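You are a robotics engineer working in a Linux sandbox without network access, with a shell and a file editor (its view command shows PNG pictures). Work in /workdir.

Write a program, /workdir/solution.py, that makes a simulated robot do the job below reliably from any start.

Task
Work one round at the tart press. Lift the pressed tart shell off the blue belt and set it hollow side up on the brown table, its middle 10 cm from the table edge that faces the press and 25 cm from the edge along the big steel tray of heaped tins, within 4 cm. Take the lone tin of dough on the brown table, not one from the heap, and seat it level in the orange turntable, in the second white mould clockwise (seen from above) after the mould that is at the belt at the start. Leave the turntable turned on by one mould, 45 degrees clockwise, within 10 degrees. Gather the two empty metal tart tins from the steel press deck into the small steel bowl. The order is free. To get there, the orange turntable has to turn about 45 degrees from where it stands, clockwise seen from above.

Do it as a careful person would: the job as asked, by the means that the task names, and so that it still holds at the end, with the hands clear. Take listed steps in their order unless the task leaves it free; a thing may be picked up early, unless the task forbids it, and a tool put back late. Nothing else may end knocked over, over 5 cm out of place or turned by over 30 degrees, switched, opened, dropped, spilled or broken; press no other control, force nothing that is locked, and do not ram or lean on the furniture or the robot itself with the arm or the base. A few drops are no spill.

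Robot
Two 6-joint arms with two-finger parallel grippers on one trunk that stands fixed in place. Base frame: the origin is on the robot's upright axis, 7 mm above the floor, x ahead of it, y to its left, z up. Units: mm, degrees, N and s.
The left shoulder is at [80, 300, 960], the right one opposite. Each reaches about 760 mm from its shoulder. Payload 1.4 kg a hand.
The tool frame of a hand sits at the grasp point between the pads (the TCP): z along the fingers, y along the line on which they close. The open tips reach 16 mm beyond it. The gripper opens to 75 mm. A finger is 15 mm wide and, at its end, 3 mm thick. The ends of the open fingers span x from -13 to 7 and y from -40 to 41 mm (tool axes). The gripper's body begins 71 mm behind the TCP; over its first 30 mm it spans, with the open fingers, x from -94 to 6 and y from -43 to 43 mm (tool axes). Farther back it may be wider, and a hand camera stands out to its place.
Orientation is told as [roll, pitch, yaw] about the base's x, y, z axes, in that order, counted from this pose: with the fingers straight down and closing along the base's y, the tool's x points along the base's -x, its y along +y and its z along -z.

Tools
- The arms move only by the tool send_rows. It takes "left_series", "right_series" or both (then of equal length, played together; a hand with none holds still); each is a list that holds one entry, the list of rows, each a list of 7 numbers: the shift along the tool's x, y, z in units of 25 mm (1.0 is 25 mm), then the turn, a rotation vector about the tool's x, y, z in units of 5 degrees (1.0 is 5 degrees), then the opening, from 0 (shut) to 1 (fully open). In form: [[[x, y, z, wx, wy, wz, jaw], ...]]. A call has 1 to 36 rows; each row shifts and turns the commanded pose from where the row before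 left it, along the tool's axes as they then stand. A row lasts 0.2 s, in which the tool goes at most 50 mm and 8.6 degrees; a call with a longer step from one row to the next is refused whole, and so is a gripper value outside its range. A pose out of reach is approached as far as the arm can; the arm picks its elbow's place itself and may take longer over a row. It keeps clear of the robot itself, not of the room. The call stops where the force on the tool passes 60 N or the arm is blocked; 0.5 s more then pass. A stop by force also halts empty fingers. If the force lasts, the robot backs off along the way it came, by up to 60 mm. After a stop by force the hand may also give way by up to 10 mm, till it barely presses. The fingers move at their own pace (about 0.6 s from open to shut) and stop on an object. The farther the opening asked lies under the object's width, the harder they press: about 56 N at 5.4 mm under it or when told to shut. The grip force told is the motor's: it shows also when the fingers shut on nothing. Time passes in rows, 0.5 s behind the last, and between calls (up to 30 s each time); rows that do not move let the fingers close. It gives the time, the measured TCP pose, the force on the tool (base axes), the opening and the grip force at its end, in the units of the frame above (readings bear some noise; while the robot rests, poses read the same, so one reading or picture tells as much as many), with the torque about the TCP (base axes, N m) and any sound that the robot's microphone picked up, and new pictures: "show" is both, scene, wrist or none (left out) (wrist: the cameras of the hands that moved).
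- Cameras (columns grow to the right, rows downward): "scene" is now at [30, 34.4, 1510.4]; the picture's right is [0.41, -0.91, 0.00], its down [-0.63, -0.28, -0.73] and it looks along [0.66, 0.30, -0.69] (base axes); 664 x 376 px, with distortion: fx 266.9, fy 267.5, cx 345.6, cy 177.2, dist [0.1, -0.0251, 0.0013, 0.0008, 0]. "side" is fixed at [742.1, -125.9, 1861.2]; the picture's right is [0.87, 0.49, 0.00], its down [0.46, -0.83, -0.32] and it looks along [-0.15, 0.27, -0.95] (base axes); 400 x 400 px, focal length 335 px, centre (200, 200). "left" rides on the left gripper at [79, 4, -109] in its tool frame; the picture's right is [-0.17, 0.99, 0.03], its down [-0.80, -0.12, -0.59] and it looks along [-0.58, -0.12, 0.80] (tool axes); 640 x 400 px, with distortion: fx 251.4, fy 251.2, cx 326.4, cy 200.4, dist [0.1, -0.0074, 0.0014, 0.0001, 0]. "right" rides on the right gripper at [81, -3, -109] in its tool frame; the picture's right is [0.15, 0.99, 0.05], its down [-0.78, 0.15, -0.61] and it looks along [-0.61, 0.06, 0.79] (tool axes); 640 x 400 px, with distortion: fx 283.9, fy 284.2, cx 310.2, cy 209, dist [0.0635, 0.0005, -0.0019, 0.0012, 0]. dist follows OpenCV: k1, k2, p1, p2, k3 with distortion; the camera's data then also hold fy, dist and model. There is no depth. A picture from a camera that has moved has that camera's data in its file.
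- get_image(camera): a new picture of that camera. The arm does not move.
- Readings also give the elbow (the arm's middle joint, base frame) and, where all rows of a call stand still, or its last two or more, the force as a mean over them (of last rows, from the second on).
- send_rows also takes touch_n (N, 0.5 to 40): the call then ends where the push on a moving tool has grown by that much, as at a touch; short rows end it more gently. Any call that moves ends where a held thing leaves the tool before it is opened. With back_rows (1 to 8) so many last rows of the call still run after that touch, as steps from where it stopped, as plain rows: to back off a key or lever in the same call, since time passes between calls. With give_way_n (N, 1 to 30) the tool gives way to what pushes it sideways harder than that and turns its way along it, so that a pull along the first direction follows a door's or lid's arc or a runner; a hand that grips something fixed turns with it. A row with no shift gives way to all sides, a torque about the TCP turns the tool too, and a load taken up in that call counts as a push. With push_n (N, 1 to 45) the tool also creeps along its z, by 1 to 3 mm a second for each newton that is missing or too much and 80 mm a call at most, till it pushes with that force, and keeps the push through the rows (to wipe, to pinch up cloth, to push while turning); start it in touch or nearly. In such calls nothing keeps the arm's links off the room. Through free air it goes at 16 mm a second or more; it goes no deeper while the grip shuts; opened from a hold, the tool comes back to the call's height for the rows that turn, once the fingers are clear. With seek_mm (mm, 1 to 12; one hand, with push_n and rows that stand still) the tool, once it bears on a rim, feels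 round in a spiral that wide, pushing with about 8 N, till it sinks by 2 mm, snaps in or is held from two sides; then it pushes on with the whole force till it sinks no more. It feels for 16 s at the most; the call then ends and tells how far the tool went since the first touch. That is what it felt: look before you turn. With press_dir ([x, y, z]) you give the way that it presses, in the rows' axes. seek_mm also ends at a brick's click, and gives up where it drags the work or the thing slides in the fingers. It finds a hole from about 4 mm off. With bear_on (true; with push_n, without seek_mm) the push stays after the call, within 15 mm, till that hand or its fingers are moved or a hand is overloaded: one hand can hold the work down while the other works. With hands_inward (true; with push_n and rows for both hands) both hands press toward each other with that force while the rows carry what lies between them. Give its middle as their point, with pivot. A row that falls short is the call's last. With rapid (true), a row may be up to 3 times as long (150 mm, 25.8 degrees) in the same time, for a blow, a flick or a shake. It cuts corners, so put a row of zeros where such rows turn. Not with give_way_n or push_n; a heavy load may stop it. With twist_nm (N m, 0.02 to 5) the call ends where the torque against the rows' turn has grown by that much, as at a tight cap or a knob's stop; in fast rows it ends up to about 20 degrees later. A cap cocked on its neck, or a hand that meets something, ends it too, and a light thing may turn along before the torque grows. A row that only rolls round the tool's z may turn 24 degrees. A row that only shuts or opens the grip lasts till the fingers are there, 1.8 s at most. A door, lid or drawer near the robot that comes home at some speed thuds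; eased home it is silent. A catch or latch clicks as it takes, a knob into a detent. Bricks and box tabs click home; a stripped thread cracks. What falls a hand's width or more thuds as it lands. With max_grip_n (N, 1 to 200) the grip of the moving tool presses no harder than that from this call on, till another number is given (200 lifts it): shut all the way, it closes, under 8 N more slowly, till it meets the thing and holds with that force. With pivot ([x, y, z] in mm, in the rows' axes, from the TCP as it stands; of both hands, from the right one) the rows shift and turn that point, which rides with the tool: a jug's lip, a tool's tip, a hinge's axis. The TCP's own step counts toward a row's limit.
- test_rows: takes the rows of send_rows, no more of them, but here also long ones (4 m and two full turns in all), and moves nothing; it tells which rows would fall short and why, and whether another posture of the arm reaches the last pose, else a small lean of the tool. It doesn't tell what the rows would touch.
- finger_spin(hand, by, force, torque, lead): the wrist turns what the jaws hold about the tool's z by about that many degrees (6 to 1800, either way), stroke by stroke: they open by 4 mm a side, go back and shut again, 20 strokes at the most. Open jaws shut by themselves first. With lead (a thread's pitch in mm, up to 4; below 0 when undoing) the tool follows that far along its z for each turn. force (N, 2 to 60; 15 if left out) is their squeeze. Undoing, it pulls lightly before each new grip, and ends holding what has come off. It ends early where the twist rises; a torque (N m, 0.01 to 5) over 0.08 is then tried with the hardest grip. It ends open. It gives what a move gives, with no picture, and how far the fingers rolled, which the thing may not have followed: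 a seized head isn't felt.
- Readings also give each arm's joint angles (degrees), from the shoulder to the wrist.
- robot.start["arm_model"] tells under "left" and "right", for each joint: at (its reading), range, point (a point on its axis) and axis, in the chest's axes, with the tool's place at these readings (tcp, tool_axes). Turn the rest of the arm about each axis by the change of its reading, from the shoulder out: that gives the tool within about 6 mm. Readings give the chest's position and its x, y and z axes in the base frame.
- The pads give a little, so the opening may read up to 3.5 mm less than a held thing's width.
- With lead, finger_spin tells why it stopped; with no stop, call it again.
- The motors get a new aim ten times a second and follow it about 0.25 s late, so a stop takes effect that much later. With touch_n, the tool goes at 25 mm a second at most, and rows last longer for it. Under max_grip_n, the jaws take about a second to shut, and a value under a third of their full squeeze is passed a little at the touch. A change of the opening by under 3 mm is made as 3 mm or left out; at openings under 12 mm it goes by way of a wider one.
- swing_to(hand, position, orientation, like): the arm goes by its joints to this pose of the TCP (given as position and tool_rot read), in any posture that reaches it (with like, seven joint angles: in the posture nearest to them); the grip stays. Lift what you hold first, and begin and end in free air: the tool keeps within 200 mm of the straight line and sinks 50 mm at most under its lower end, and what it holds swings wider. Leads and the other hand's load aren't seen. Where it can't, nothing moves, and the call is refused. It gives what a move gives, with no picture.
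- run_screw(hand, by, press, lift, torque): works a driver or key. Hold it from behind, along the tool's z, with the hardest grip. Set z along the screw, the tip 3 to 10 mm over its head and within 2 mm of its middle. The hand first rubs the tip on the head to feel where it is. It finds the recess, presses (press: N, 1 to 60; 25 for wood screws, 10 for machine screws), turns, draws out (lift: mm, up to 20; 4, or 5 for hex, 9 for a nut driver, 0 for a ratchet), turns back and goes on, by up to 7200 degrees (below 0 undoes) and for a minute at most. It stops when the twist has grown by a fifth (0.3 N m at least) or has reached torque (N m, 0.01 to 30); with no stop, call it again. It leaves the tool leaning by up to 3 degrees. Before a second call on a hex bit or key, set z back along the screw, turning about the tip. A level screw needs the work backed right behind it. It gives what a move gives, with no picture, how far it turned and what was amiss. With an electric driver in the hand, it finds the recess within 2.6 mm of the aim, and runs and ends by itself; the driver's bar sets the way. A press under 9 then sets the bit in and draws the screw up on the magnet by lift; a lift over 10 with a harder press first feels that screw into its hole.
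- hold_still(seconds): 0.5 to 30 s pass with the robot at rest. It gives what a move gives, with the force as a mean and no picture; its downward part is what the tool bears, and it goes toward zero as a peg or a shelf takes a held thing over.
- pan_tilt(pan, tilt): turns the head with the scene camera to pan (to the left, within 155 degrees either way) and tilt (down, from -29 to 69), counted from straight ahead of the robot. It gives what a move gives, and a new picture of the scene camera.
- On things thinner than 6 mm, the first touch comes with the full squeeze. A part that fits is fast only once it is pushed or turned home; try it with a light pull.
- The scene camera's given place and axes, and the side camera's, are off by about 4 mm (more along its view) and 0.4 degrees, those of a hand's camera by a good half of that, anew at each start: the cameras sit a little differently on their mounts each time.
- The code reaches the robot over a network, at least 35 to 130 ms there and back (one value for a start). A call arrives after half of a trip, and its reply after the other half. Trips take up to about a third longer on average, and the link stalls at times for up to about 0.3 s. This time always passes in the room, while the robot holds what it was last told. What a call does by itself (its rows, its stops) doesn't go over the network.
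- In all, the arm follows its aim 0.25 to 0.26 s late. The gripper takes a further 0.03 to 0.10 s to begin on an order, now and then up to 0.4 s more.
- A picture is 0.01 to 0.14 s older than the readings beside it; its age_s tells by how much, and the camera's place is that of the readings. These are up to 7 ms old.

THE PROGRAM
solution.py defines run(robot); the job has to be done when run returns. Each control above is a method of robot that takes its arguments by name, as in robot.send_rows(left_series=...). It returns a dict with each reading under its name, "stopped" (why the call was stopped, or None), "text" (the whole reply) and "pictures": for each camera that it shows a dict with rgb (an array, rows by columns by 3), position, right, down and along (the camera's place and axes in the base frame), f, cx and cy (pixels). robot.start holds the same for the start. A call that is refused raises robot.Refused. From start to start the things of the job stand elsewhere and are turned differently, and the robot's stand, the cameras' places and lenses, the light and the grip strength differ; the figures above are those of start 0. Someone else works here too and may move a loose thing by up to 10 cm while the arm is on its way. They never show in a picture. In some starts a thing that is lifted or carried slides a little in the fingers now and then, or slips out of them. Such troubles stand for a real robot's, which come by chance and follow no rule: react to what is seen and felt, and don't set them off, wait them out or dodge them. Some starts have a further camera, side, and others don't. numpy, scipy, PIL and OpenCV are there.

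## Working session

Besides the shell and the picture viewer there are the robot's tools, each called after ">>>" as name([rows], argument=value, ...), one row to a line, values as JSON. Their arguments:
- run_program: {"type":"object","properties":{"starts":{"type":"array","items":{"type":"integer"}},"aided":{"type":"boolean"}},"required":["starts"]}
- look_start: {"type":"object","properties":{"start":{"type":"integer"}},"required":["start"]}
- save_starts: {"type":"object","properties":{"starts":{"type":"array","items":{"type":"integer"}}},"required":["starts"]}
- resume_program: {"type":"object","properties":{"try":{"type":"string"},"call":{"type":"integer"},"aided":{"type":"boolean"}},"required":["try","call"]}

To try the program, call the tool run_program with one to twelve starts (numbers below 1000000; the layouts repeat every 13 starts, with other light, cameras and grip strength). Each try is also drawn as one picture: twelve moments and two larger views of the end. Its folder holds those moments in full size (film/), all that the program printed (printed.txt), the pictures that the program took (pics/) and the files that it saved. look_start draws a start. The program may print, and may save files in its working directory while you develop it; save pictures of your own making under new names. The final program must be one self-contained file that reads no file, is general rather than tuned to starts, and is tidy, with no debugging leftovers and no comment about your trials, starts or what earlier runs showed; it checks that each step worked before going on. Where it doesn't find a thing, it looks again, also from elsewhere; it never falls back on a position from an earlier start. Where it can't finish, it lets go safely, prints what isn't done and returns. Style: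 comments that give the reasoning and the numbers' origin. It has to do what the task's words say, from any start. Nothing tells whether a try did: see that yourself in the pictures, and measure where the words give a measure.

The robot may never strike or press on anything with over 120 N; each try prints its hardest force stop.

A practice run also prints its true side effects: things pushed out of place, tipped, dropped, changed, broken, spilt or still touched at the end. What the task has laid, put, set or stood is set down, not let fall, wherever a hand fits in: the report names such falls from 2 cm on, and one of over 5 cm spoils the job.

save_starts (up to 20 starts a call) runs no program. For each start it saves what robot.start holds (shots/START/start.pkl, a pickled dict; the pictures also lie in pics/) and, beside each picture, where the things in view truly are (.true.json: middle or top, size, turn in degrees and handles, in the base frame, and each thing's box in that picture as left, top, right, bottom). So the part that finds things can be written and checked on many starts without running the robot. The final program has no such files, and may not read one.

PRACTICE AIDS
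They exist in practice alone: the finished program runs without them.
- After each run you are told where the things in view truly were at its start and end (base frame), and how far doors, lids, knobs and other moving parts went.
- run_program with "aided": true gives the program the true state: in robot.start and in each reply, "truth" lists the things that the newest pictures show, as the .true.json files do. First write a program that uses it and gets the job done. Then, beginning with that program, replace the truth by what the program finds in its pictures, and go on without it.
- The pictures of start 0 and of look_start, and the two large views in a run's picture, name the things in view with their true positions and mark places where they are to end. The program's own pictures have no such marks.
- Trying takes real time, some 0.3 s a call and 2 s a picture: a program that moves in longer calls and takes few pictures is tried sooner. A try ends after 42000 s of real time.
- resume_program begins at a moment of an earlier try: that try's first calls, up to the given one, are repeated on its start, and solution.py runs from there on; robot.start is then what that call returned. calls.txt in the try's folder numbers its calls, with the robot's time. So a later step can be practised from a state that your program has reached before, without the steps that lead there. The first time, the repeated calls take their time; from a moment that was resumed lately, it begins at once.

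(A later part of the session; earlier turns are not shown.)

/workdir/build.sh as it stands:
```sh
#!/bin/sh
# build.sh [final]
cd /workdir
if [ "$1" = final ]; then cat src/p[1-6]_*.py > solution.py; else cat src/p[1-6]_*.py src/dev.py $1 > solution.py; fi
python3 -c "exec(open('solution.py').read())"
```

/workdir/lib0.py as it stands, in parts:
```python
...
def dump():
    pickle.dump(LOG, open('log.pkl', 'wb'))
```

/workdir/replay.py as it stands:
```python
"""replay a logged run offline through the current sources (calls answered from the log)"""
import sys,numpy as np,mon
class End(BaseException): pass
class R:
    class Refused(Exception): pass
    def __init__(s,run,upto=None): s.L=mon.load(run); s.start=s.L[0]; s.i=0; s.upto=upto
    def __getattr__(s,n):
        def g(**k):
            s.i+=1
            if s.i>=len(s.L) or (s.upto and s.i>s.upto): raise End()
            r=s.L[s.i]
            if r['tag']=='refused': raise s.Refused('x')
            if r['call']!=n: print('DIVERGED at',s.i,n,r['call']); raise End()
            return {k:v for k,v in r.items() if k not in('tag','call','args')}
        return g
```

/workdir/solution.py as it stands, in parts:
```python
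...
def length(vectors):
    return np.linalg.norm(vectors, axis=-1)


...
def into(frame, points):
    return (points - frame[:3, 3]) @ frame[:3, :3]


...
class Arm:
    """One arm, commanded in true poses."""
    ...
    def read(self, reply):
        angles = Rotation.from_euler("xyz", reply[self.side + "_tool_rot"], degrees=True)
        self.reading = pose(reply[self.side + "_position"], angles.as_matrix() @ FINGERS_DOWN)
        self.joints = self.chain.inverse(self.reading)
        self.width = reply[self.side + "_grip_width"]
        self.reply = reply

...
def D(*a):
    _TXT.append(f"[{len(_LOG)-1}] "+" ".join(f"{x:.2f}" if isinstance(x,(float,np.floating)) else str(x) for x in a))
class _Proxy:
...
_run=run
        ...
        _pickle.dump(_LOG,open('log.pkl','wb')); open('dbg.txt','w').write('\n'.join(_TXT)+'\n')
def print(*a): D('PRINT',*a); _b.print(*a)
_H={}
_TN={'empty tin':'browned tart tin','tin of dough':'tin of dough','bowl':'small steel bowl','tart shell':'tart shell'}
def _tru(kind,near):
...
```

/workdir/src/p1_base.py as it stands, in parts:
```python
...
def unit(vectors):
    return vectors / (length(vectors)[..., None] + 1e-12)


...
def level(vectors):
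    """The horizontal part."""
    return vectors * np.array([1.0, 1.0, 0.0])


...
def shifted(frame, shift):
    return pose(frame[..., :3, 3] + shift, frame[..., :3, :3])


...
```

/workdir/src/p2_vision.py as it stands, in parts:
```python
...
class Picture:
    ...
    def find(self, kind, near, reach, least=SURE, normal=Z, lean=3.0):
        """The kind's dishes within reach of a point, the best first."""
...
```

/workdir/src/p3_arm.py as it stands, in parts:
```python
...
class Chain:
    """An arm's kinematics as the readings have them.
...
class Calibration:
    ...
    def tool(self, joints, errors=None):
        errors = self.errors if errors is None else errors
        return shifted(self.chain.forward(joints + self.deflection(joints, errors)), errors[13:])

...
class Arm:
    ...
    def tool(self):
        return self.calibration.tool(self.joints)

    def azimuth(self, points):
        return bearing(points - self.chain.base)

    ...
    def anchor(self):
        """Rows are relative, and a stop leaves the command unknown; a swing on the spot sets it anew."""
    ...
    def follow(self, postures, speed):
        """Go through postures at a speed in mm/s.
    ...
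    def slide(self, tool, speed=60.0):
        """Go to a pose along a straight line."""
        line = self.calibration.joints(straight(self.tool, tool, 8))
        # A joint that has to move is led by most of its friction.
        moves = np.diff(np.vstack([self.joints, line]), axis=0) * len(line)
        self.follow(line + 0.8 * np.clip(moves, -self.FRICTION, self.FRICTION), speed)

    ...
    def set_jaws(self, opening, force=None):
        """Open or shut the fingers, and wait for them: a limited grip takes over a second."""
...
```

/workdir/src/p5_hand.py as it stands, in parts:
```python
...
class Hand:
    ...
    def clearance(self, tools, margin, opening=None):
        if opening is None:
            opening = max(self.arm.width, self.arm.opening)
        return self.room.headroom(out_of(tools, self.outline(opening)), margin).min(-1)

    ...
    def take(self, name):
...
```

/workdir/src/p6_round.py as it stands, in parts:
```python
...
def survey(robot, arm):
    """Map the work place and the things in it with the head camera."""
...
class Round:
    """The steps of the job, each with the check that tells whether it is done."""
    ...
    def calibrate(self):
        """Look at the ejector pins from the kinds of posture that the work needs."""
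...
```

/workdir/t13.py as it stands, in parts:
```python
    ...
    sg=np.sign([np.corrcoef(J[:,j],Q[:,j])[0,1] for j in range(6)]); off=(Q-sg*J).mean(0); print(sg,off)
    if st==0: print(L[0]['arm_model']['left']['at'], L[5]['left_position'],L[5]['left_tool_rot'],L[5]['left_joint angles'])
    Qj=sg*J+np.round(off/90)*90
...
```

View /workdir/tmp/b.png

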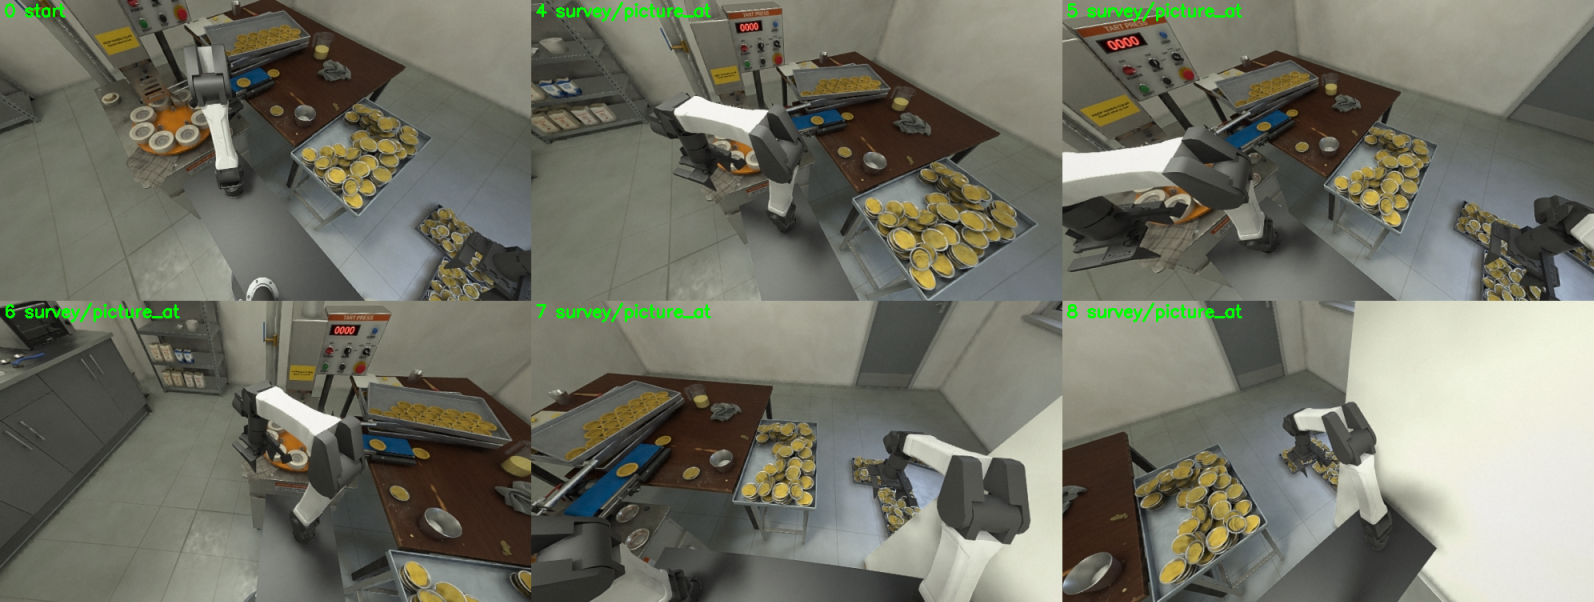

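View /workdir/tmp/a.png

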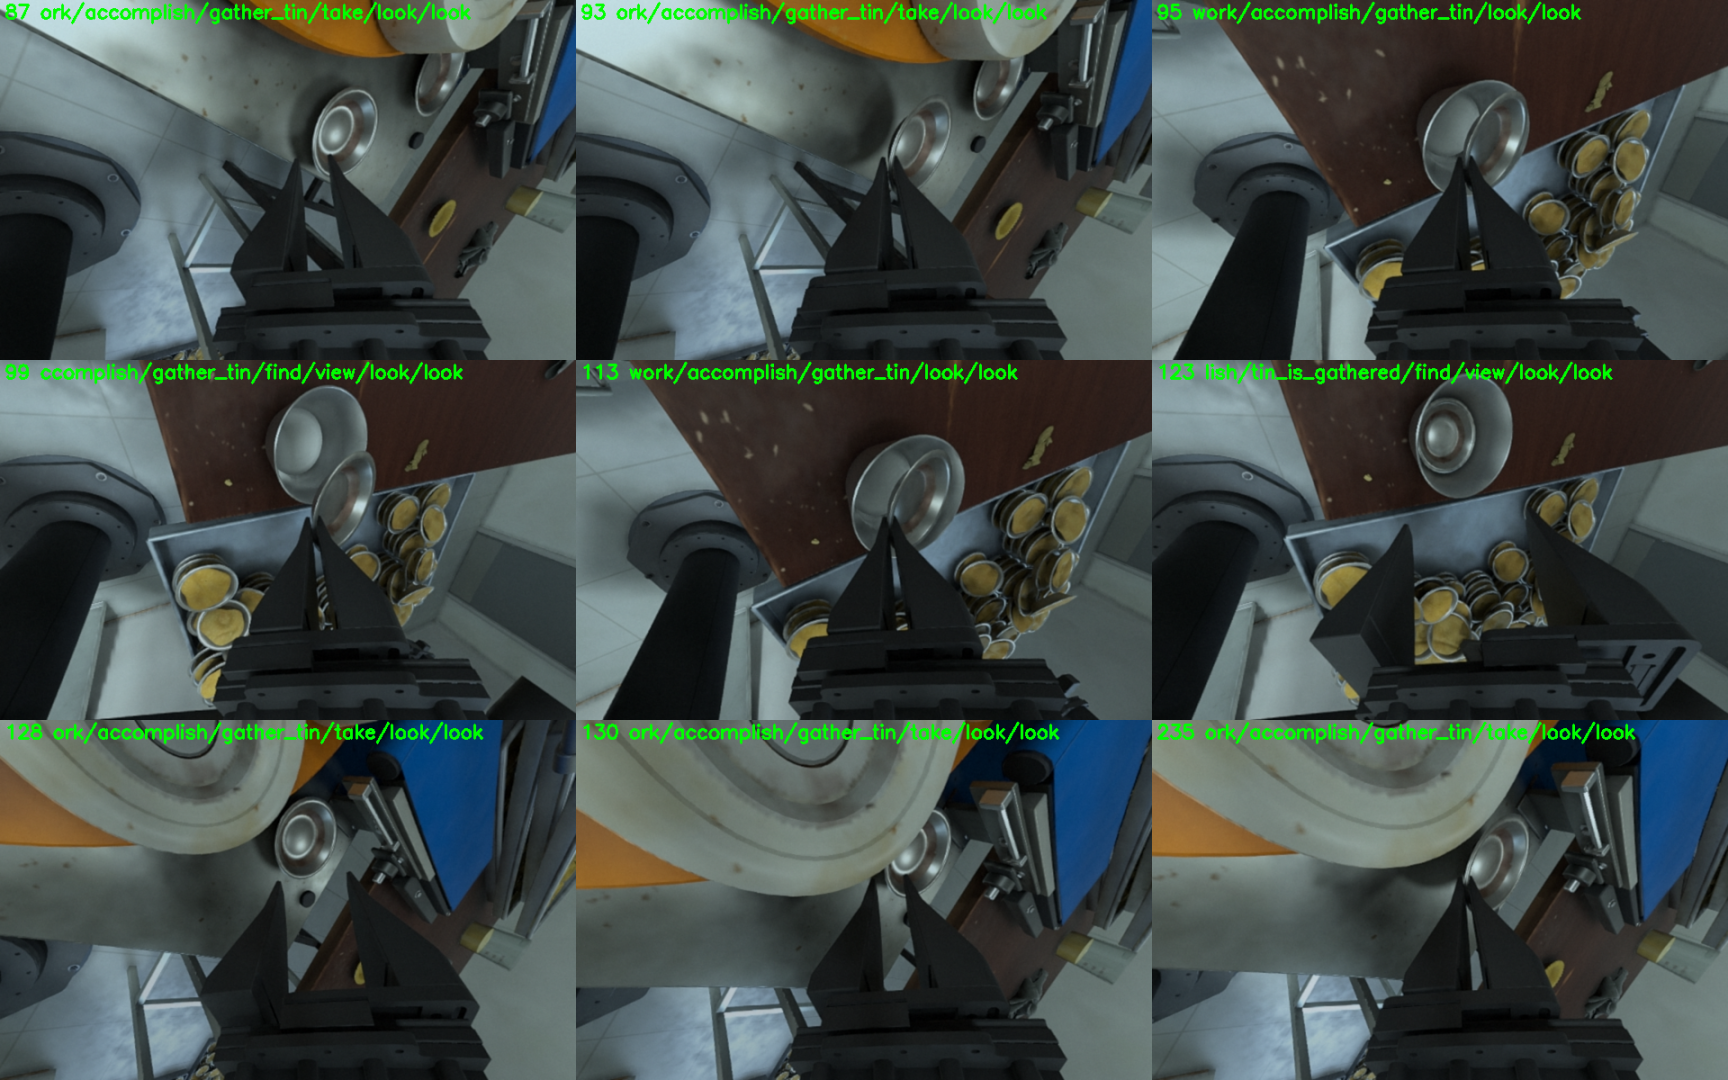

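```bash
cd /workdir && cat > t17.py <<'E'
import replay,numpy as np,sys
run=sys.argv[1]
exec(open(f'{run}/solution.py').read().replace('def print(*a): D(\'PRINT\',*a); _b.print(*a)',''))
rr=replay.R(sys.argv[1]); keep={}
oi=Arm.__init__
def ini(s,*a): oi(s,*a); keep['A']=s
Arm.__init__=ini
rr.upto=int(sys.argv[2])
try: _run(_Proxy(rr))
except BaseException as e: print(repr(e))
A=keep['A']; L=rr.L
for i in list(range(91,120))+list(range(232,241)):
    r=L[i]
    if 'left_position' not in r: continue
    A.read(r); T=A.tool
    c=[t for t in r.get('truth',[]) if t['name']=='browned tart tin']
    t=min(c,key=lambda t:length(np.array(t['centre'])-T[:3,3]))
    print(i,r['tag'][-20:],A.joints,'true tin in tool',into(T,np.array(t['centre'])),t['tilt'],A.width)
E
python3 t17.py runs/007_start0 93
```

```text
End()
91 er_tin/take/set_jaws [ -7.9  17.3 129.2  -7.5   4.2  78.7] true tin in tool [-5.7 21.7 29.8] 6 4.5
92 /take/lift_off/slide [ -7.9  10.6 128.6   0.3   4.1  78.2] true tin in tool [-4.4 18.9 31.8] 10 4.2
94 sh/gather_tin/travel [-37.3  62.6  17.9  70.5  -6.6  96.6] true tin in tool [ 6.3 12.7 32. ] 22 3.7
96 cover/withdraw/slide [-37.   59.4  19.   73.2  -6.5  96.6] true tin in tool [ 2.3 13.9 33.6] 23 3.7
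97 cover/withdraw/slide [-37.2  61.   15.3  76.8  -6.6  96.8] true tin in tool [ 4.2 11.9 32.1] 24 3.7
98 tin/find/view/travel [-42.7  48.6  35.4  64.6   2.   79.1] true tin in tool [-1.9 19.  34.2] 20 3.7
100 sh/gather_tin/travel [-37.6  65.5  12.   74.   -6.6  97. ] true tin in tool [ 6.5 10.2 31.6] 22 3.3
102 cover/withdraw/slide [-37.2  62.5  14.2  76.7  -6.6  97. ] true tin in tool [ 4.5 10.9 33.6] 24 3.3
103 cover/withdraw/slide [-37.2  61.9  13.4  78.9  -6.7  97.1] true tin in tool [ 4.8 11.3 33.2] 25 3.3
104 tin/find/view/travel [-42.8  50.1  32.7  66.2   2.1  79.2] true tin in tool [-0.8 19.1 33.9] 20 3.3
106 sh/gather_tin/travel [-37.4  64.   15.9  71.7  -6.7  96.9] true tin in tool [ 5.6 12.  33.1] 23 2.3
108 cover/withdraw/slide [-37.1  61.8  14.6  75.7  -6.8  97.1] true tin in tool [ 5.3 12.3 33.5] 23 2.3
109 cover/withdraw/slide [-37.3  62.8  12.   79.1  -6.6  97. ] true tin in tool [ 6.4  9.6 33.9] 25 2.4
110 tin/find/view/travel [-42.7  48.9  34.7  64.8   2.   79.2] true tin in tool [-0.8 19.5 35.1] 20 2.4
112 sh/gather_tin/travel [-37.7  65.1  14.1  72.9  -6.3  96.7] true tin in tool [ 6.2 11.1 33.8] 23 2.4
114 r_tin/set_down/slide [-37.8  61.7  22.9  64.6  -7.6  96.8] true tin in tool [ 5.3 14.2 34.1] 20 2.4
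115 _tin/set_down/settle [-38.   61.5  21.8  65.1  -7.5  96.8] true tin in tool [ 5.3 13.  34.5] 20 2.4
116 _tin/set_down/settle [-38.2  61.5  22.1  64.7  -7.6  96.9] true tin in tool [ 5.  14.5 34. ] 20 2.4
117 r_tin/set_down/slide [-37.7  61.3  32.6  55.3  -7.6  96.7] true tin in tool [ 0.7 19.5 33.9] 19 2.4
118 _tin/set_down/settle [-38.1  61.2  31.3  56.4  -7.6  96.8] true tin in tool [ 1.5 19.4 34. ] 19 2.4
119 in/set_down/set_jaws [-38.1  61.2  31.3  56.4  -7.5  97. ] true tin in tool [ 1.6 -4.2 63.2] 0 14.4
232 er_tin/take/set_jaws [-4.3 35.2 98.1  4.9  2.2 80.5] true tin in tool [-6.6 21.3 31.5] 5 3.0
233 /take/lift_off/slide [ -5.8  31.6 102.8   5.1   3.5  79.1] true tin in tool [-4.  20.4 33. ] 7 2.9
234 /take/lift_off/slide [ -5.8  28.7 102.2   9.4   3.1  79.1] true tin in tool [-3.8 19.  33.3] 8 2.9
236 sh/gather_tin/travel [-37.3  58.   28.1  61.6  -7.4  96.4] true tin in tool [-0.2 18.7 33.8] 16 2.9
238 r_tin/set_down/slide [-37.6  59.1  26.7  62.4  -7.6  96.6] true tin in tool [ 1.3 17.8 32.9] 17 2.9
239 r_tin/set_down/slide [-37.6  60.   33.6  55.2  -7.5  96.5] true tin in tool [-1.2 20.  33.6] 17 2.9
240 in/set_down/set_jaws [-37.5  60.1  35.2  53.2  -7.6  96.6] true tin in tool [-3.4 10.  41.4] 27 13.8
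```

```bash
cd /workdir && sed -i "s/t\['tilt'\],A.width)/t['tilt'],A.width,np.array(r['left_joint angles']),into(A.reading,np.array(t['centre'])),np.array(r['left_wrist_force']))/; s/r\['tag'\]\[-20:\],//" t17.py && python3 t17.py runs/007_start0 93
```

```text
End()
91 [ -7.9  17.3 129.2  -7.5   4.2  78.7] true tin in tool [-5.7 21.7 29.8] 6 4.5 [  7.9  17.2   0.  143.  -21.3  94.2 -78.6] [-3.5 17.2 36.5] [-3.6 -1.6  5.2]
92 [ -7.9  10.6 128.6   0.3   4.1  78.2] true tin in tool [-4.4 18.9 31.8] 10 4.2 [  7.9  10.6   0.  142.4 -13.5  94.1 -78.2] [-1.8 14.6 38.2] [ 1.  -0.3 -3.1]
94 [-37.3  62.6  17.9  70.5  -6.6  96.6] true tin in tool [ 6.3 12.7 32. ] 22 3.7 [ 37.3  62.4   0.   32.   56.5  83.4 -96.6] [13.5  5.7 38. ] [-8.  5. -1.]
96 [-37.   59.4  19.   73.2  -6.5  96.6] true tin in tool [ 2.3 13.9 33.6] 23 3.7 [ 37.   59.4   0.   32.7  59.5  83.5 -96.6] [ 9.4  6.7 39.6] [ 7.3 -4.9  1.1]
97 [-37.2  61.   15.3  76.8  -6.6  96.8] true tin in tool [ 4.2 11.9 32.1] 24 3.7 [ 37.2  60.8   0.   29.5  62.8  83.4 -96.7] [11.4  5.1 37.9] [-8.7  5.3 -1.9]
98 [-42.7  48.6  35.4  64.6   2.   79.1] true tin in tool [-1.9 19.  34.2] 20 3.7 [ 42.7  48.5   0.   49.2  50.8  92.  -79.2] [ 8.  14.1 40. ] [ 8.  -7.6  2.2]
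100 [-37.6  65.5  12.   74.   -6.6  97. ] true tin in tool [ 6.5 10.2 31.6] 22 3.3 [ 37.6  65.6   0.   25.5  60.3  83.4 -96.9] [13.9  3.  37.5] [-9.2  5.9 -1.3]
102 [-37.2  62.5  14.2  76.7  -6.6  97. ] true tin in tool [ 4.5 10.9 33.6] 24 3.3 [ 37.2  62.5   0.   27.9  63.   83.4 -97.1] [11.8  4.1 39.4] [ 9.2 -6.1 -0.4]
103 [-37.2  61.9  13.4  78.9  -6.7  97.1] true tin in tool [ 4.8 11.3 33.2] 25 3.3 [ 37.2  61.9   0.   27.2  65.1  83.3 -97.1] [12.   4.7 38.9] [ 7.2 -6.1  0.2]
104 [-42.8  50.1  32.7  66.2   2.1  79.2] true tin in tool [-0.8 19.1 33.9] 20 3.3 [ 42.8  50.1   0.   46.5  52.3  92.1 -79.1] [ 9.1 14.3 39.7] [-1.6  2.2 -1.5]
106 [-37.4  64.   15.9  71.7  -6.7  96.9] true tin in tool [ 5.6 12.  33.1] 23 2.3 [ 37.5  64.1   0.   29.5  58.   83.3 -96.9] [12.8  4.9 39. ] [-3.7  2.7 -1. ]
108 [-37.1  61.8  14.6  75.7  -6.8  97.1] true tin in tool [ 5.3 12.3 33.5] 23 2.3 [ 37.2  61.8   0.   28.2  62.1  83.3 -97.1] [12.5  5.3 39.5] [-4.6  2.3 -2.3]
109 [-37.3  62.8  12.   79.1  -6.6  97. ] true tin in tool [ 6.4  9.6 33.9] 25 2.4 [ 37.3  63.2   0.   25.   65.8  83.4 -97. ] [13.7  2.6 39.6] [ 6.1 -5.  -0.1]
110 [-42.7  48.9  34.7  64.8   2.   79.2] true tin in tool [-0.8 19.5 35.1] 20 2.4 [ 42.8  48.9   0.   48.5  51.   91.9 -79.2] [ 9.1 14.6 41. ] [ 6.2 -5.9  1.8]
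112 [-37.7  65.1  14.1  72.9  -6.3  96.7] true tin in tool [ 6.2 11.1 33.8] 23 2.4 [ 37.7  65.1   0.   27.8  59.2  83.7 -96.7] [13.6  4.1 39.7] [ 5.7 -4.2  0.9]
114 [-37.8  61.7  22.9  64.6  -7.6  96.8] true tin in tool [ 5.3 14.2 34.1] 20 2.4 [ 37.9  61.6   0.   36.9  50.7  82.4 -96.8] [12.5  6.6 40.2] [14.4 -9.2  1.9]
115 [-38.   61.5  21.8  65.1  -7.5  96.8] true tin in tool [ 5.3 13.  34.5] 20 2.4 [ 38.   61.4   0.   35.8  51.2  82.4 -96.9] [12.7  5.2 40.5] [12.7 -9.2  0.9]
116 [-38.2  61.5  22.1  64.7  -7.6  96.9] true tin in tool [ 5.  14.5 34. ] 20 2.4 [ 38.2  61.4   0.   35.9  51.   82.3 -96.9] [12.3  6.7 40.1] [ 6.8 -5.1  0.5]
117 [-37.7  61.3  32.6  55.3  -7.6  96.7] true tin in tool [ 0.7 19.5 33.9] 19 2.4 [ 37.7  61.2   0.   46.5  41.4  82.4 -96.7] [ 7.6 11.8 40.1] [ 4.8 -4.1  1. ]
118 [-38.1  61.2  31.3  56.4  -7.6  96.8] true tin in tool [ 1.5 19.4 34. ] 19 2.4 [ 38.1  61.1   0.   45.2  42.6  82.4 -96.9] [ 8.4 11.6 40.3] [ 2.6 -0.9 -0.5]
119 [-38.1  61.2  31.3  56.4  -7.5  97. ] true tin in tool [ 1.6 -4.2 63.2] 0 14.4 [ 38.1  61.1   0.   45.2  42.6  82.4 -97. ] [ 10.7 -13.4  68.2] [-0.8  1.1 -1. ]
232 [-4.3 35.2 98.1  4.9  2.2 80.5] true tin in tool [-6.6 21.3 31.5] 5 3.0 [  4.3  35.2   0.  111.9  -8.8  92.1 -80.6] [-5.2 15.5 38.5] [-4.9 -0.9  4.2]
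233 [ -5.8  31.6 102.8   5.1   3.5  79.1] true tin in tool [-4.  20.4 33. ] 7 2.9 [  5.8  31.6   0.  116.5  -8.5  93.5 -79.1] [-2.1 15.2 39.6] [ 4.6  0.3 -1.5]
234 [ -5.8  28.7 102.2   9.4   3.1  79.1] true tin in tool [-3.8 19.  33.3] 8 2.9 [  5.8  28.6   0.  116.   -4.4  93.1 -79.1] [-1.8 14.  39.8] [ 3.5  0.2 -3.9]
236 [-37.3  58.   28.1  61.6  -7.4  96.4] true tin in tool [-0.2 18.7 33.8] 16 2.9 [ 37.3  57.9   0.   42.1  47.6  82.6 -96.3] [ 6.7 10.6 40.2] [-11.1   8.8  -1.9]
238 [-37.6  59.1  26.7  62.4  -7.6  96.6] true tin in tool [ 1.3 17.8 32.9] 17 2.9 [ 37.6  59.1   0.   40.6  48.6  82.4 -96.6] [ 8.3 10.  39.1] [-4.9  5.2 -0.6]
239 [-37.6  60.   33.6  55.2  -7.5  96.5] true tin in tool [-1.2 20.  33.6] 17 2.9 [ 37.6  60.1   0.   47.3  41.5  82.4 -96.5] [ 5.7 12.2 39.9] [-1.8  2.8  1.8]
240 [-37.5  60.1  35.2  53.2  -7.6  96.6] true tin in tool [-3.4 10.  41.4] 27 13.8 [ 37.5  60.2   0.   48.8  39.5  82.4 -96.5] [ 4.3  1.6 47.2] [ 1.4 -1.   0.1]
```

```bash
cd /workdir && cat > e5.py <<'E'

def _run(robot):
    arm=Arm(robot,'left'); R=Round(arm,survey(robot,arm)); R.calibrate(); h=R.hand
    h.find('tin of dough'); h.take('tin of dough'); arm.set_jaws(0,30)
    arm.slide(shifted(arm.tool,130*Z-60*unit(level(arm.tool[:3,2]))))
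    D('EXP START')
    rng=np.random.default_rng(1)
    az0=arm.azimuth(h.origin.centre)
    Chain.LOW[2]=8
    def ok(q): return h.clearance(arm.calibration.tool(np.linspace(arm.joints,q,12)),margin=25).min()>25
    for az,sh,pitch,roll in ((az0-10,55,135,0),(az0+5,55,145,0),(az0-10,62,125,30)):
        for el in (60,50,42,36,31,27,23,19,15,11,15,19,23,27,31,36,42,50):
            s=sh-(el-30)*0.55
            q=np.array([az,s,el,pitch-s-el,0,roll])
            if ok(q):
                try: arm.follow([q],120)
                except Trouble as t: D(t); arm.anchor()
    n=0
    for _ in range(3000):
        el=rng.uniform(25,135); s=rng.uniform(5,65); pitch=rng.uniform(120,165)
        q=np.array([az0+rng.uniform(-25,45),s,el,pitch-s-el,rng.uniform(-20,20),rng.uniform(-40,100)])
        t=arm.calibration.tool(q)
        if -60<q[3]<90 and t[2,3]<R.room.level+260 and ok(q):
            arm.follow([q],150); n+=1
            if n>=60: break
E
./build.sh e5.py
```

```text
(no output)
```

>>> run_program(starts=[0,2,8], aided=true)

```text
start 0: the program ran to its end; ended at 242 s after 108 calls; force stops 0; side effects: tin is still touched; picture: runs/008_start0/film.png
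truly, at the start (base frame, mm): tart shell middle [767.0, 242.0, 859.0], turned -144.0 degrees; brown table top [718.0, -60.0, 793.0], turned -138.0 degrees; tin of dough middle [645.0, 74.0, 801.0], turned -23.0 degrees; front mould top [428.0, 435.0, 851.0], turned -138.0 degrees; orange turntable middle [523.0, 531.0, 834.0], turned to -0.0 degrees (shut 0.0, open 360.0); browned tart tin middle [484.0, 299.0, 800.0], turned 138.0 degrees; small steel bowl middle [590.0, -85.0, 824.0], turned -45.0 degrees; browned tart tin middle [600.0, 309.0, 800.0], turned -139.0 degrees; tin of dough middle [430.0, -332.0, 849.0], turned -56.0 degrees; tin of dough middle [381.0, -267.0, 841.0], turned -106.0 degrees; tin of dough middle [396.0, -274.0, 816.0], turned 4.0 degrees; tin of dough middle [358.0, -328.0, 826.0], turned 87.0 degrees; tin of dough middle [437.0, -345.0, 835.0], turned 85.0 degrees; tin of dough middle [439.0, -317.0, 820.0], turned 151.0 degrees; tin of dough middle [367.0, -318.0, 806.0], turned -145.0 degrees; tin of dough middle [441.0, -320.0, 806.0], turned -128.0 degrees
truly, at the end (base frame, mm): tart shell middle [767.0, 242.0, 859.0], turned -144.0 degrees; brown table top [718.0, -60.0, 793.0], turned -138.0 degrees; tin of dough middle [562.0, -31.0, 925.0], turned -95.0 degrees; orange turntable middle [523.0, 531.0, 834.0], turned to -0.0 degrees (shut 0.0, open 360.0); browned tart tin middle [484.0, 299.0, 800.0], turned 138.0 degrees; small steel bowl middle [590.0, -85.0, 824.0], turned -45.0 degrees; browned tart tin middle [600.0, 309.0, 800.0], turned -139.0 degrees; tin of dough middle [430.0, -332.0, 849.0], turned -56.0 degrees; tin of dough middle [381.0, -267.0, 841.0], turned -106.0 degrees; tin of dough middle [396.0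, -274.0, 816.0], turned 4.0 degrees; tin of dough middle [358.0, -328.0, 826.0], turned 87.0 degrees; tin of dough middle [437.0, -345.0, 835.0], turned 85.0 degrees; tin of dough middle [439.0, -317.0, 820.0], turned 151.0 degrees; tin of dough middle [367.0, -318.0, 806.0], turned -145.0 degrees; tin of dough middle [441.0, -320.0, 806.0], turned -128.0 degrees; tin of dough middle [324.0, -287.0, 827.0], turned 48.0 degrees
truly, parts that move: orange turntable turns from 0 (shut) to 360 (open) degrees: -0 at the start, -0 to -0 on the way, -0 at the end; slotted guard door turns from 0 (shut) to 110 (open) degrees: 0 at the start, 0 to 0 on the way, 0 at the end

start 2: the program ran to its end; ended at 128 s after 84 calls; force stops 0; side effects: tin is still touched; picture: runs/008_start2/film.png
truly, at the start (base frame, mm): tart shell middle [718.0, 375.0, 859.0], turned -134.0 degrees; brown table top [705.0, 82.0, 795.0], turned -129.0 degrees; tin of dough middle [633.0, 218.0, 802.0], turned -10.0 degrees; front mould top [341.0, 524.0, 852.0], turned -129.0 degrees; orange turntable middle [419.0, 634.0, 835.0], turned to -0.0 degrees (shut 0.0, open 360.0); browned tart tin middle [443.0, 394.0, 801.0], turned -129.0 degrees; small steel bowl middle [582.0, 94.0, 825.0], turned 61.0 degrees; browned tart tin middle [541.0, 416.0, 801.0], turned -54.0 degrees; tin of dough middle [429.0, -321.0, 825.0], turned 65.0 degrees; tin of dough middle [353.0, -288.0, 821.0], turned 145.0 degrees; tin of dough middle [471.0, -305.0, 849.0], turned 75.0 degrees; tin of dough middle [431.0, -308.0, 807.0], turned 64.0 degrees; tin of dough middle [392.0, -240.0, 827.0], turned 96.0 degrees; checked cloth middle [197.0, 645.0, 794.0], its own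 corners [[164.0, 718.0, 736.0], [105.0, 569.0, 781.0], [263.0, 550.0, 796.0], [281.0, 733.0, 798.0]], 87% lying open; tin of dough middle [354.0, -289.0, 807.0], turned -128.0 degrees; dough crumb middle [255.0, 672.0, 835.0], turned -29.0 degrees
truly, at the end (base frame, mm): tart shell middle [718.0, 375.0, 859.0], turned -134.0 degrees; brown table top [705.0, 82.0, 795.0], turned -129.0 degrees; tin of dough middle [691.0, 124.0, 882.0], turned -45.0 degrees; front mould top [341.0, 524.0, 852.0], turned -129.0 degrees; orange turntable middle [419.0, 634.0, 835.0], turned to -0.0 degrees (shut 0.0, open 360.0); browned tart tin middle [443.0, 394.0, 801.0], turned -129.0 degrees; small steel bowl middle [582.0, 94.0, 825.0], turned 61.0 degrees; browned tart tin middle [541.0, 416.0, 801.0], turned -54.0 degrees; tin of dough middle [429.0, -321.0, 825.0], turned 65.0 degrees; tin of dough middle [353.0, -288.0, 821.0], turned 145.0 degrees; tin of dough middle [471.0, -305.0, 849.0], turned 75.0 degrees; tin of dough middle [431.0, -308.0, 807.0], turned 64.0 degrees; tin of dough middle [392.0, -240.0, 827.0], turned 96.0 degrees; tin of dough middle [354.0, -289.0, 807.0], turned -128.0 degrees; tin of dough middle [413.0, -328.0, 793.0], turned 125.0 degrees; tin of dough middle [355.0, -289.0, 792.0], turned -4.0 degrees
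truly, parts that move: orange turntable turns from 0 (shut) to 360 (open) degrees: -0 at the start, -0 to -0 on the way, -0 at the end

start 8: the program ran to its end; ended at 314 s after 145 calls; force stops 0; side effects: tin is still touched; picture: runs/008_start8/film.png
truly, at the start (base frame, mm): tart shell middle [816.0, 228.0, 875.0], turned -146.0 degrees; brown table top [753.0, -81.0, 810.0], turned -139.0 degrees; tin of dough middle [679.0, 54.0, 817.0], turned -83.0 degrees; front mould top [475.0, 420.0, 867.0], turned -139.0 degrees; orange turntable middle [572.0, 514.0, 850.0], turned to -0.0 degrees (shut 0.0, open 360.0); browned tart tin middle [552.0, 273.0, 816.0], turned -139.0 degrees; small steel bowl middle [659.0, -163.0, 840.0], turned 148.0 degrees; browned tart tin middle [653.0, 277.0, 816.0], turned -64.0 degrees; tin of dough middle [354.0, -299.0, 843.0], turned 46.0 degrees; tin of dough middle [305.0, -268.0, 827.0], turned 116.0 degrees; tin of dough middle [282.0, -249.0, 833.0], turned -76.0 degrees; tin of dough middle [294.0, -324.0, 808.0], turned -1.0 degrees; tin of dough middle [353.0, -266.0, 822.0], turned -177.0 degrees; tin of dough middle [340.0, -381.0, 837.0], turned 134.0 degrees; tin of dough middle [387.0, -341.0, 842.0], turned 86.0 degrees; tin of dough middle [340.0, -382.0, 822.0], turned -138.0 degrees
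truly, at the end (base frame, mm): tart shell middle [816.0, 228.0, 875.0], turned -146.0 degrees; brown table top [753.0, -81.0, 810.0], turned -139.0 degrees; tin of dough middle [560.0, 12.0, 946.0], turned -129.0 degrees; orange turntable middle [572.0, 514.0, 850.0], turned to -0.0 degrees (shut 0.0, open 360.0); browned tart tin middle [552.0, 273.0, 816.0], turned -139.0 degrees; small steel bowl middle [659.0, -163.0, 840.0], turned 148.0 degrees; browned tart tin middle [653.0, 277.0, 816.0], turned -64.0 degrees; tin of dough middle [354.0, -299.0, 843.0], turned 46.0 degrees; tin of dough middle [305.0, -268.0, 827.0], turned 116.0 degrees; tin of dough middle [282.0, -249.0, 833.0], turned -76.0 degrees; tin of dough middle [294.0, -324.0, 808.0], turned -1.0 degrees; tin of dough middle [353.0, -266.0, 822.0], turned -177.0 degrees; tin of dough middle [300.0, -322.0, 793.0], turned 65.0 degrees; tin of dough middle [340.0, -381.0, 837.0], turned 134.0 degrees; tin of dough middle [387.0, -341.0, 842.0], turned 86.0 degrees; tin of dough middle [340.0, -382.0, 822.0], turned -138.0 degrees
truly, parts that move: orange turntable turns from 0 (shut) to 360 (open) degrees: -0 at the start, -0 to -0 on the way, -0 at the end; slotted guard door turns from 0 (shut) to 110 (open) degrees: 0 at the start, 0 to 0 on the way, 0 at the end
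```

```bash
cd /workdir && cat > t18.py <<'E'
import replay,numpy as np,sys,pickle
out={}
for k in (0,2,8):
    run=f'runs/008_start{k}'
    exec(open(f'{run}/solution.py').read().replace('def print(*a): D(\'PRINT\',*a); _b.print(*a)',''))
    n0=int([l for l in open(f'{run}/dbg.txt') if 'EXP START' in l][0].split(']')[0][1:])
    rr=replay.R(run,n0); keep={}
    oi=Arm.__init__
    def ini(s,*a): oi(s,*a); keep['A']=s
    Arm.__init__=ini
    try: _run(_Proxy(rr))
    except BaseException as e: print(repr(e))
    A=keep['A']; L=rr.L; rows=[]
    for i in range(n0,len(L)):
        r=L[i]
        if 'left_position' not in r: continue
        A.read(r); T=A.tool
        c=[t for t in r.get('truth',[]) if t['name']=='tin of dough']
        t=min(c,key=lambda t:length(np.array(t['centre'])-T[:3,3]))
        if i==n0: print(t)
        rows.append((A.joints,A.reading,t,np.array(r['left_joint angles'])))
        if k==8 and i<n0+75: print(i,A.joints,into(T,np.array(t['centre'])),into(A.reading,np.array(t['centre'])),A.width)
    out[k]=(rows,A.calibration.errors,A.chain.__dict__)
pickle.dump(out,open('tmp/e5.pkl','wb'))
E
python3 t18.py
```

```text
Traceback (most recent call last):
  File "/workdir/t18.py", line 6, in <module>
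    n0=int([l for l in open(f'{run}/dbg.txt') if 'EXP START' in l][0].split(']')[0][1:])
                       ~~~~^^^^^^^^^^^^^^^^^^
FileNotFoundError: [Errno 2] No such file or directory: '<function run at 0x7f7e8872e5c0>/dbg.txt'
```

```bash
cd /workdir && sed -i 's/run=f/rn=f/; s/{run}/{rn}/g; s/R(run,/R(rn,/' t18.py && python3 t18.py
```

```text
End()
{'name': 'tin of dough', 'centre': [587.0, 98.0, 943.0], 'size': [70.0, 71.0, 14.0], 'yaw': -23.0, 'tilt': 2, 'foot_top_z': [934.0, 951.0]}
End()
{'name': 'tin of dough', 'centre': [569.0, 227.0, 949.0], 'size': [70.0, 71.0, 14.0], 'yaw': -10.0, 'tilt': 2, 'foot_top_z': [940.0, 957.0]}
End()
{'name': 'tin of dough', 'centre': [622.0, 79.0, 955.0], 'size': [70.0, 71.0, 14.0], 'yaw': -83.0, 'tilt': 2, 'foot_top_z': [946.0, 964.0]}
31 [-21.1  39.5  53.3  35.7  -1.2   1.8] [ 3.7 -2.3  7.5] [ 7.6 -2.  10.2] 68.9
32 [-31.1  39.   60.2  36.4  -0.3   0.1] [ 5.2 -1.7  6.5] [ 7.4 -0.4 10.4] 68.9
33 [-31.1  43.4  50.7  40.5  -0.3   0.1] [ 4.5 -2.3  6.4] [ 6.9 -0.7 10.4] 68.9
34 [-31.2  47.5  42.9  44.   -0.3   0.1] [ 3.4 -2.3  6.2] [ 5.9 -0.5 10.2] 68.9
35 [-31.1  51.   36.6  46.9  -0.3   0.1] [ 3.6 -2.2  6.5] [ 6.2 -0.2 10.6] 68.9
36 [-31.2  54.   31.2  49.3  -0.3   0.1] [ 4.4 -2.4  6.7] [ 7.1 -0.4 10.9] 68.9
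37 [-31.2  56.3  26.9  51.3  -0.3   0.1] [ 3.9 -2.5  6.9] [ 6.7 -0.4 11.2] 68.9
38 [-31.2  58.4  23.1  53.   -0.3   0.1] [ 3.6 -3.2  6.5] [ 6.3 -1.1 11. ] 68.9
39 [-31.2  60.6  18.8  55.1  -0.3   0.1] [ 4.6 -2.6  6.5] [ 7.4 -0.5 11. ] 68.9
40 [-31.2  63.   14.6  56.9  -0.3   0.1] [ 4. -3.  6.] [ 6.9 -0.8 10.6] 68.9
41 [-31.2  64.4  12.   58.   -0.3   0.1] [ 3.1 -3.   7.2] [ 6.7 -0.7 11.6] 68.9
42 [-31.2  64.9  13.7  57.8  -0.3   0.1] [ 5.1 -3.3  6.9] [ 7.7 -1.1 11.7] 68.9
43 [-31.2  62.4  18.2  55.8  -0.3   0.1] [ 5.6 -2.5  7.5] [ 8.2 -0.3 12.2] 68.9
44 [-31.2  60.2  22.4  53.9  -0.3   0.1] [ 4.7 -2.4  7. ] [ 7.2 -0.3 11.6] 68.9
45 [-31.2  58.1  26.3  52.1  -0.3   0.1] [ 5.5 -2.9  7.3] [ 7.9 -0.8 11.8] 68.9
46 [-31.2  56.1  29.6  50.7  -0.3   0.1] [ 5.  -2.8  7.5] [ 7.5 -0.8 12. ] 68.9
47 [-31.2  53.   35.2  48.1  -0.3   0.1] [ 5.7 -2.9  7.6] [ 8.  -1.1 12. ] 68.9
48 [-31.2  49.8  41.   45.6  -0.3   0.1] [ 5.5 -2.4  7. ] [ 7.7 -0.6 11.3] 68.9
49 [-31.2  45.   49.7  41.6  -0.3   0.1] [ 5.7 -2.5  7.4] [ 7.8 -0.9 11.5] 68.9
50 [-16.4  39.5  59.6  46.4  -0.2   0.1] [ 4.  -1.6  7. ] [ 6.1 -2.4 10.5] 68.9
51 [-16.4  43.5  50.4  50.9  -0.1   0. ] [ 4.  -2.4  6.2] [ 6.2 -3.1  9.7] 68.9
52 [-16.3  47.8  42.3  54.4  -0.1   0.1] [ 3.6 -2.5  5.9] [ 5.9 -3.   9.5] 68.9
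53 [-16.3  51.   36.4  57.1  -0.1   0. ] [ 3.8 -2.9  6.5] [ 6.2 -3.3 10.2] 68.9
54 [-16.4  54.1  30.8  59.7  -0.1  -0. ] [ 4.  -1.9  7. ] [ 6.5 -2.2 10.7] 68.9
55 [-16.4  55.9  27.5  61.1  -0.1   0. ] [ 3.4 -3.3  6.4] [ 5.8 -3.6 10.2] 68.9
56 [-16.4  58.4  22.9  63.1  -0.1   0. ] [ 3.5 -2.9  6.5] [ 6.1 -3.1 10.4] 68.9
57 [-16.4  60.5  19.2  64.9  -0.1   0. ] [ 3.5 -2.9  6.4] [ 6.  -3.1 10.4] 68.9
58 [-16.4  63.   14.6  67.   -0.1   0. ] [ 2.9 -2.7  5.8] [ 5.5 -2.8  9.9] 68.9
59 [-16.4  64.4  12.   68.1  -0.1   0. ] [ 2.6 -3.3  6.6] [ 5.5 -3.5 10.7] 68.9
60 [-16.4  64.9  12.8  68.2  -0.1   0. ] [ 4.4 -3.5  7. ] [ 6.8 -3.7 11.2] 68.9
61 [-16.4  62.4  18.4  65.8  -0.1  -0. ] [ 4.2 -2.3  6.8] [ 6.5 -2.5 11. ] 68.9
62 [-16.4  60.3  21.9  64.1  -0.1   0. ] [ 4.7 -2.5  7. ] [ 7.  -2.8 11.1] 68.9
63 [-16.4  58.3  25.7  62.5  -0.1   0. ] [ 4.4 -2.7  7. ] [ 6.6 -3.  11. ] 68.9
64 [-16.4  55.9  30.1  60.5  -0.1   0. ] [ 4.8 -2.2  7. ] [ 6.9 -2.6 10.9] 68.9
65 [-16.4  52.9  35.3  58.2  -0.1   0. ] [ 4.6 -2.2  6.8] [ 6.8 -2.6 10.6] 68.9
66 [-16.3  49.9  40.8  55.6  -0.1   0. ] [ 4.8 -2.7  7.4] [ 6.9 -3.2 11.2] 68.9
67 [-16.4  45.2  49.2  51.9  -0.1   0. ] [ 4.3 -1.5  6.8] [ 6.3 -2.2 10.5] 68.9
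68 [-31.   45.1  59.4  20.4  -0.2  29.5] [ 2.7 -0.9  6.4] [ 7.3 -1.   9.8] 68.9
69 [-31.   50.2  50.7  23.6  -0.3  29.5] [ 2.3 -1.9  6.4] [ 7.2 -1.8  9.9] 68.9
70 [-31.   54.6  42.8  27.   -0.2  29.4] [ 2.2 -1.2  6. ] [ 7.3 -1.1  9.6] 68.9
71 [-31.1  57.7  36.9  29.9  -0.2  29.5] [ 2.5 -1.2  6.6] [ 7.7 -1.  10.3] 68.9
72 [-31.1  60.8  31.4  32.3  -0.2  29.5] [ 1.3 -2.2  5.9] [ 6.6 -2.   9.8] 68.9
73 [-31.   63.4  26.8  34.4  -0.2  29.5] [ 1.5 -1.8  5.6] [ 7.  -1.6  9.5] 68.9
74 [-31.1  65.2  23.4  35.8  -0.2  29.5] [ 1.5 -1.8  6.8] [ 7.1 -1.6 10.7] 68.9
75 [-31.1  67.1  19.9  37.3  -0.2  29.5] [ 0.8 -1.7  6.6] [ 6.5 -1.5 10.7] 68.9
76 [-31.1  69.4  15.8  39.2  -0.2  29.5] [ 1.9 -2.   6.1] [ 7.7 -1.8 10.3] 68.9
77 [-31.1  71.4  12.2  40.9  -0.2  29.5] [ 1.7 -1.6  6. ] [ 7.6 -1.4 10.2] 68.9
78 [-31.1  71.2  13.7  40.3  -0.2  29.5] [ 2.1 -1.7  6.8] [ 7.9 -1.5 11.1] 68.9
79 [-31.1  69.3  18.5  38.7  -0.2  29.5] [ 2.8 -2.5  7.2] [ 8.3 -2.2 11.5] 68.9
80 [-31.1  67.1  22.7  36.9  -0.2  29.5] [ 2.5 -2.2  7.1] [ 7.9 -1.9 11.3] 68.9
81 [-31.1  65.1  26.4  35.1  -0.2  29.5] [ 2.9 -2.9  6.6] [ 8.1 -2.6 10.7] 68.9
82 [-31.1  62.9  30.2  33.4  -0.2  29.5] [ 3.5 -2.6  6.5] [ 8.7 -2.4 10.5] 68.9
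83 [-31.   59.9  35.7  30.9  -0.2  29.5] [ 3.9 -2.3  6.9] [ 8.9 -2.1 10.7] 68.9
84 [-31.   56.8  41.3  28.4  -0.3  29.5] [ 3.5 -3.1  6.6] [ 8.4 -2.9 10.4] 68.9
85 [-31.   52.4  49.3  24.8  -0.2  29.6] [ 3.  -2.6  6.7] [ 7.7 -2.5 10.3] 68.9
86 [ 7.8 12.6 81.6 54.1  4.3 87.7] [6. 4. 8.] [ 3.9 -2.2  9. ] 68.9
87 [-10.4  19.9  90.3  47.1   0.4  65.6] [7.4 2.3 4.8] [ 6.7 -0.7  8. ] 68.9
88 [-44.3  30.  123.   -6.6   6.5  88.4] [ 7.7 -1.1  3.6] [ 9.2 -1.8  8.5] 68.9
89 [-29.4  57.6 116.  -23.8  10.6 -10.4] [4.1 4.  3.6] [3.6 1.6 8.9] 68.9
90 [-34.6   9.5 116.2  31.7  -4.6   3.8] [8.3 2.7 4.6] [ 6.6  1.8 10.1] 68.9
91 [ 4.2 42.4 37.4 57.1  6.  19.9] [0.3 1.  8.8] [ 5.  -3.1  9.6] 68.9
92 [-41.   20.1 134.5 -22.2  -9.5  66.4] [6.3 0.7 3.2] [ 8.9 -0.8  7.9] 68.9
93 [-17.1  13.6 102.4  22.1   6.2  23.9] [3.  0.4 5.5] [ 5.5 -2.7  8.1] 68.9
94 [-12.1  34.5  68.   18.9  18.4   0.2] [ 1.3 -2.3  6.7] [ 6.2 -3.1  7.4] 68.9
95 [  3.7  35.4  42.5  48.7  -8.5 -21.2] [ 1.  -1.7  9.6] [ 6.8 -1.7 10.4] 68.9
96 [ 15.4  31.1  48.4  62.4  -7.5 -36.8] [ 1.  -1.6  9.5] [ 6.9 -0.9 11. ] 68.9
97 [-11.2  37.7  55.1  52.1  -3.6  40.1] [4.3 1.9 5.9] [ 6.6 -1.2  8.7] 68.9
98 [-42.1  33.2 130.7  -5.1  -4.7  38.5] [11.   1.7  2.8] [8.9 3.  8.7] 68.9
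99 [ -2.8  33.9  44.3  58.6  -0.5 -34.6] [ 2.  -2.9  8.3] [ 6.3 -2.  10.2] 68.9
100 [-2.2 32.7 42.4 65.7 -4.6 54.1] [2.6 2.8 8.6] [ 4.8 -2.8 10.2] 68.9
101 [ -3.   33.4  46.   57.7  -9.5 -25.6] [0.2 0.5 7.9] [ 4.6  0.8 10.2] 68.9
102 [-30.8  22.6  95.6  34.7  -7.3  35.2] [ 7.2 -0.6  5.1] [ 7.5 -0.6  9.6] 68.9
103 [-34.2  25.9  69.3  68.4   4.1 -34.2] [6.3 2.1 6.2] [ 4.4  0.4 11. ] 68.9
104 [-35.   28.3  53.6  62.3  -8.6  18.6] [ 4.7 -1.2  6.7] [ 6.9 -0.3 10.5] 68.9
105 [ 18.4  38.6  47.6  68.5  14.6 -20.6] [ 1.4 -0.3  8. ] [ 6.9 -2.3  9.2] 68.9
```

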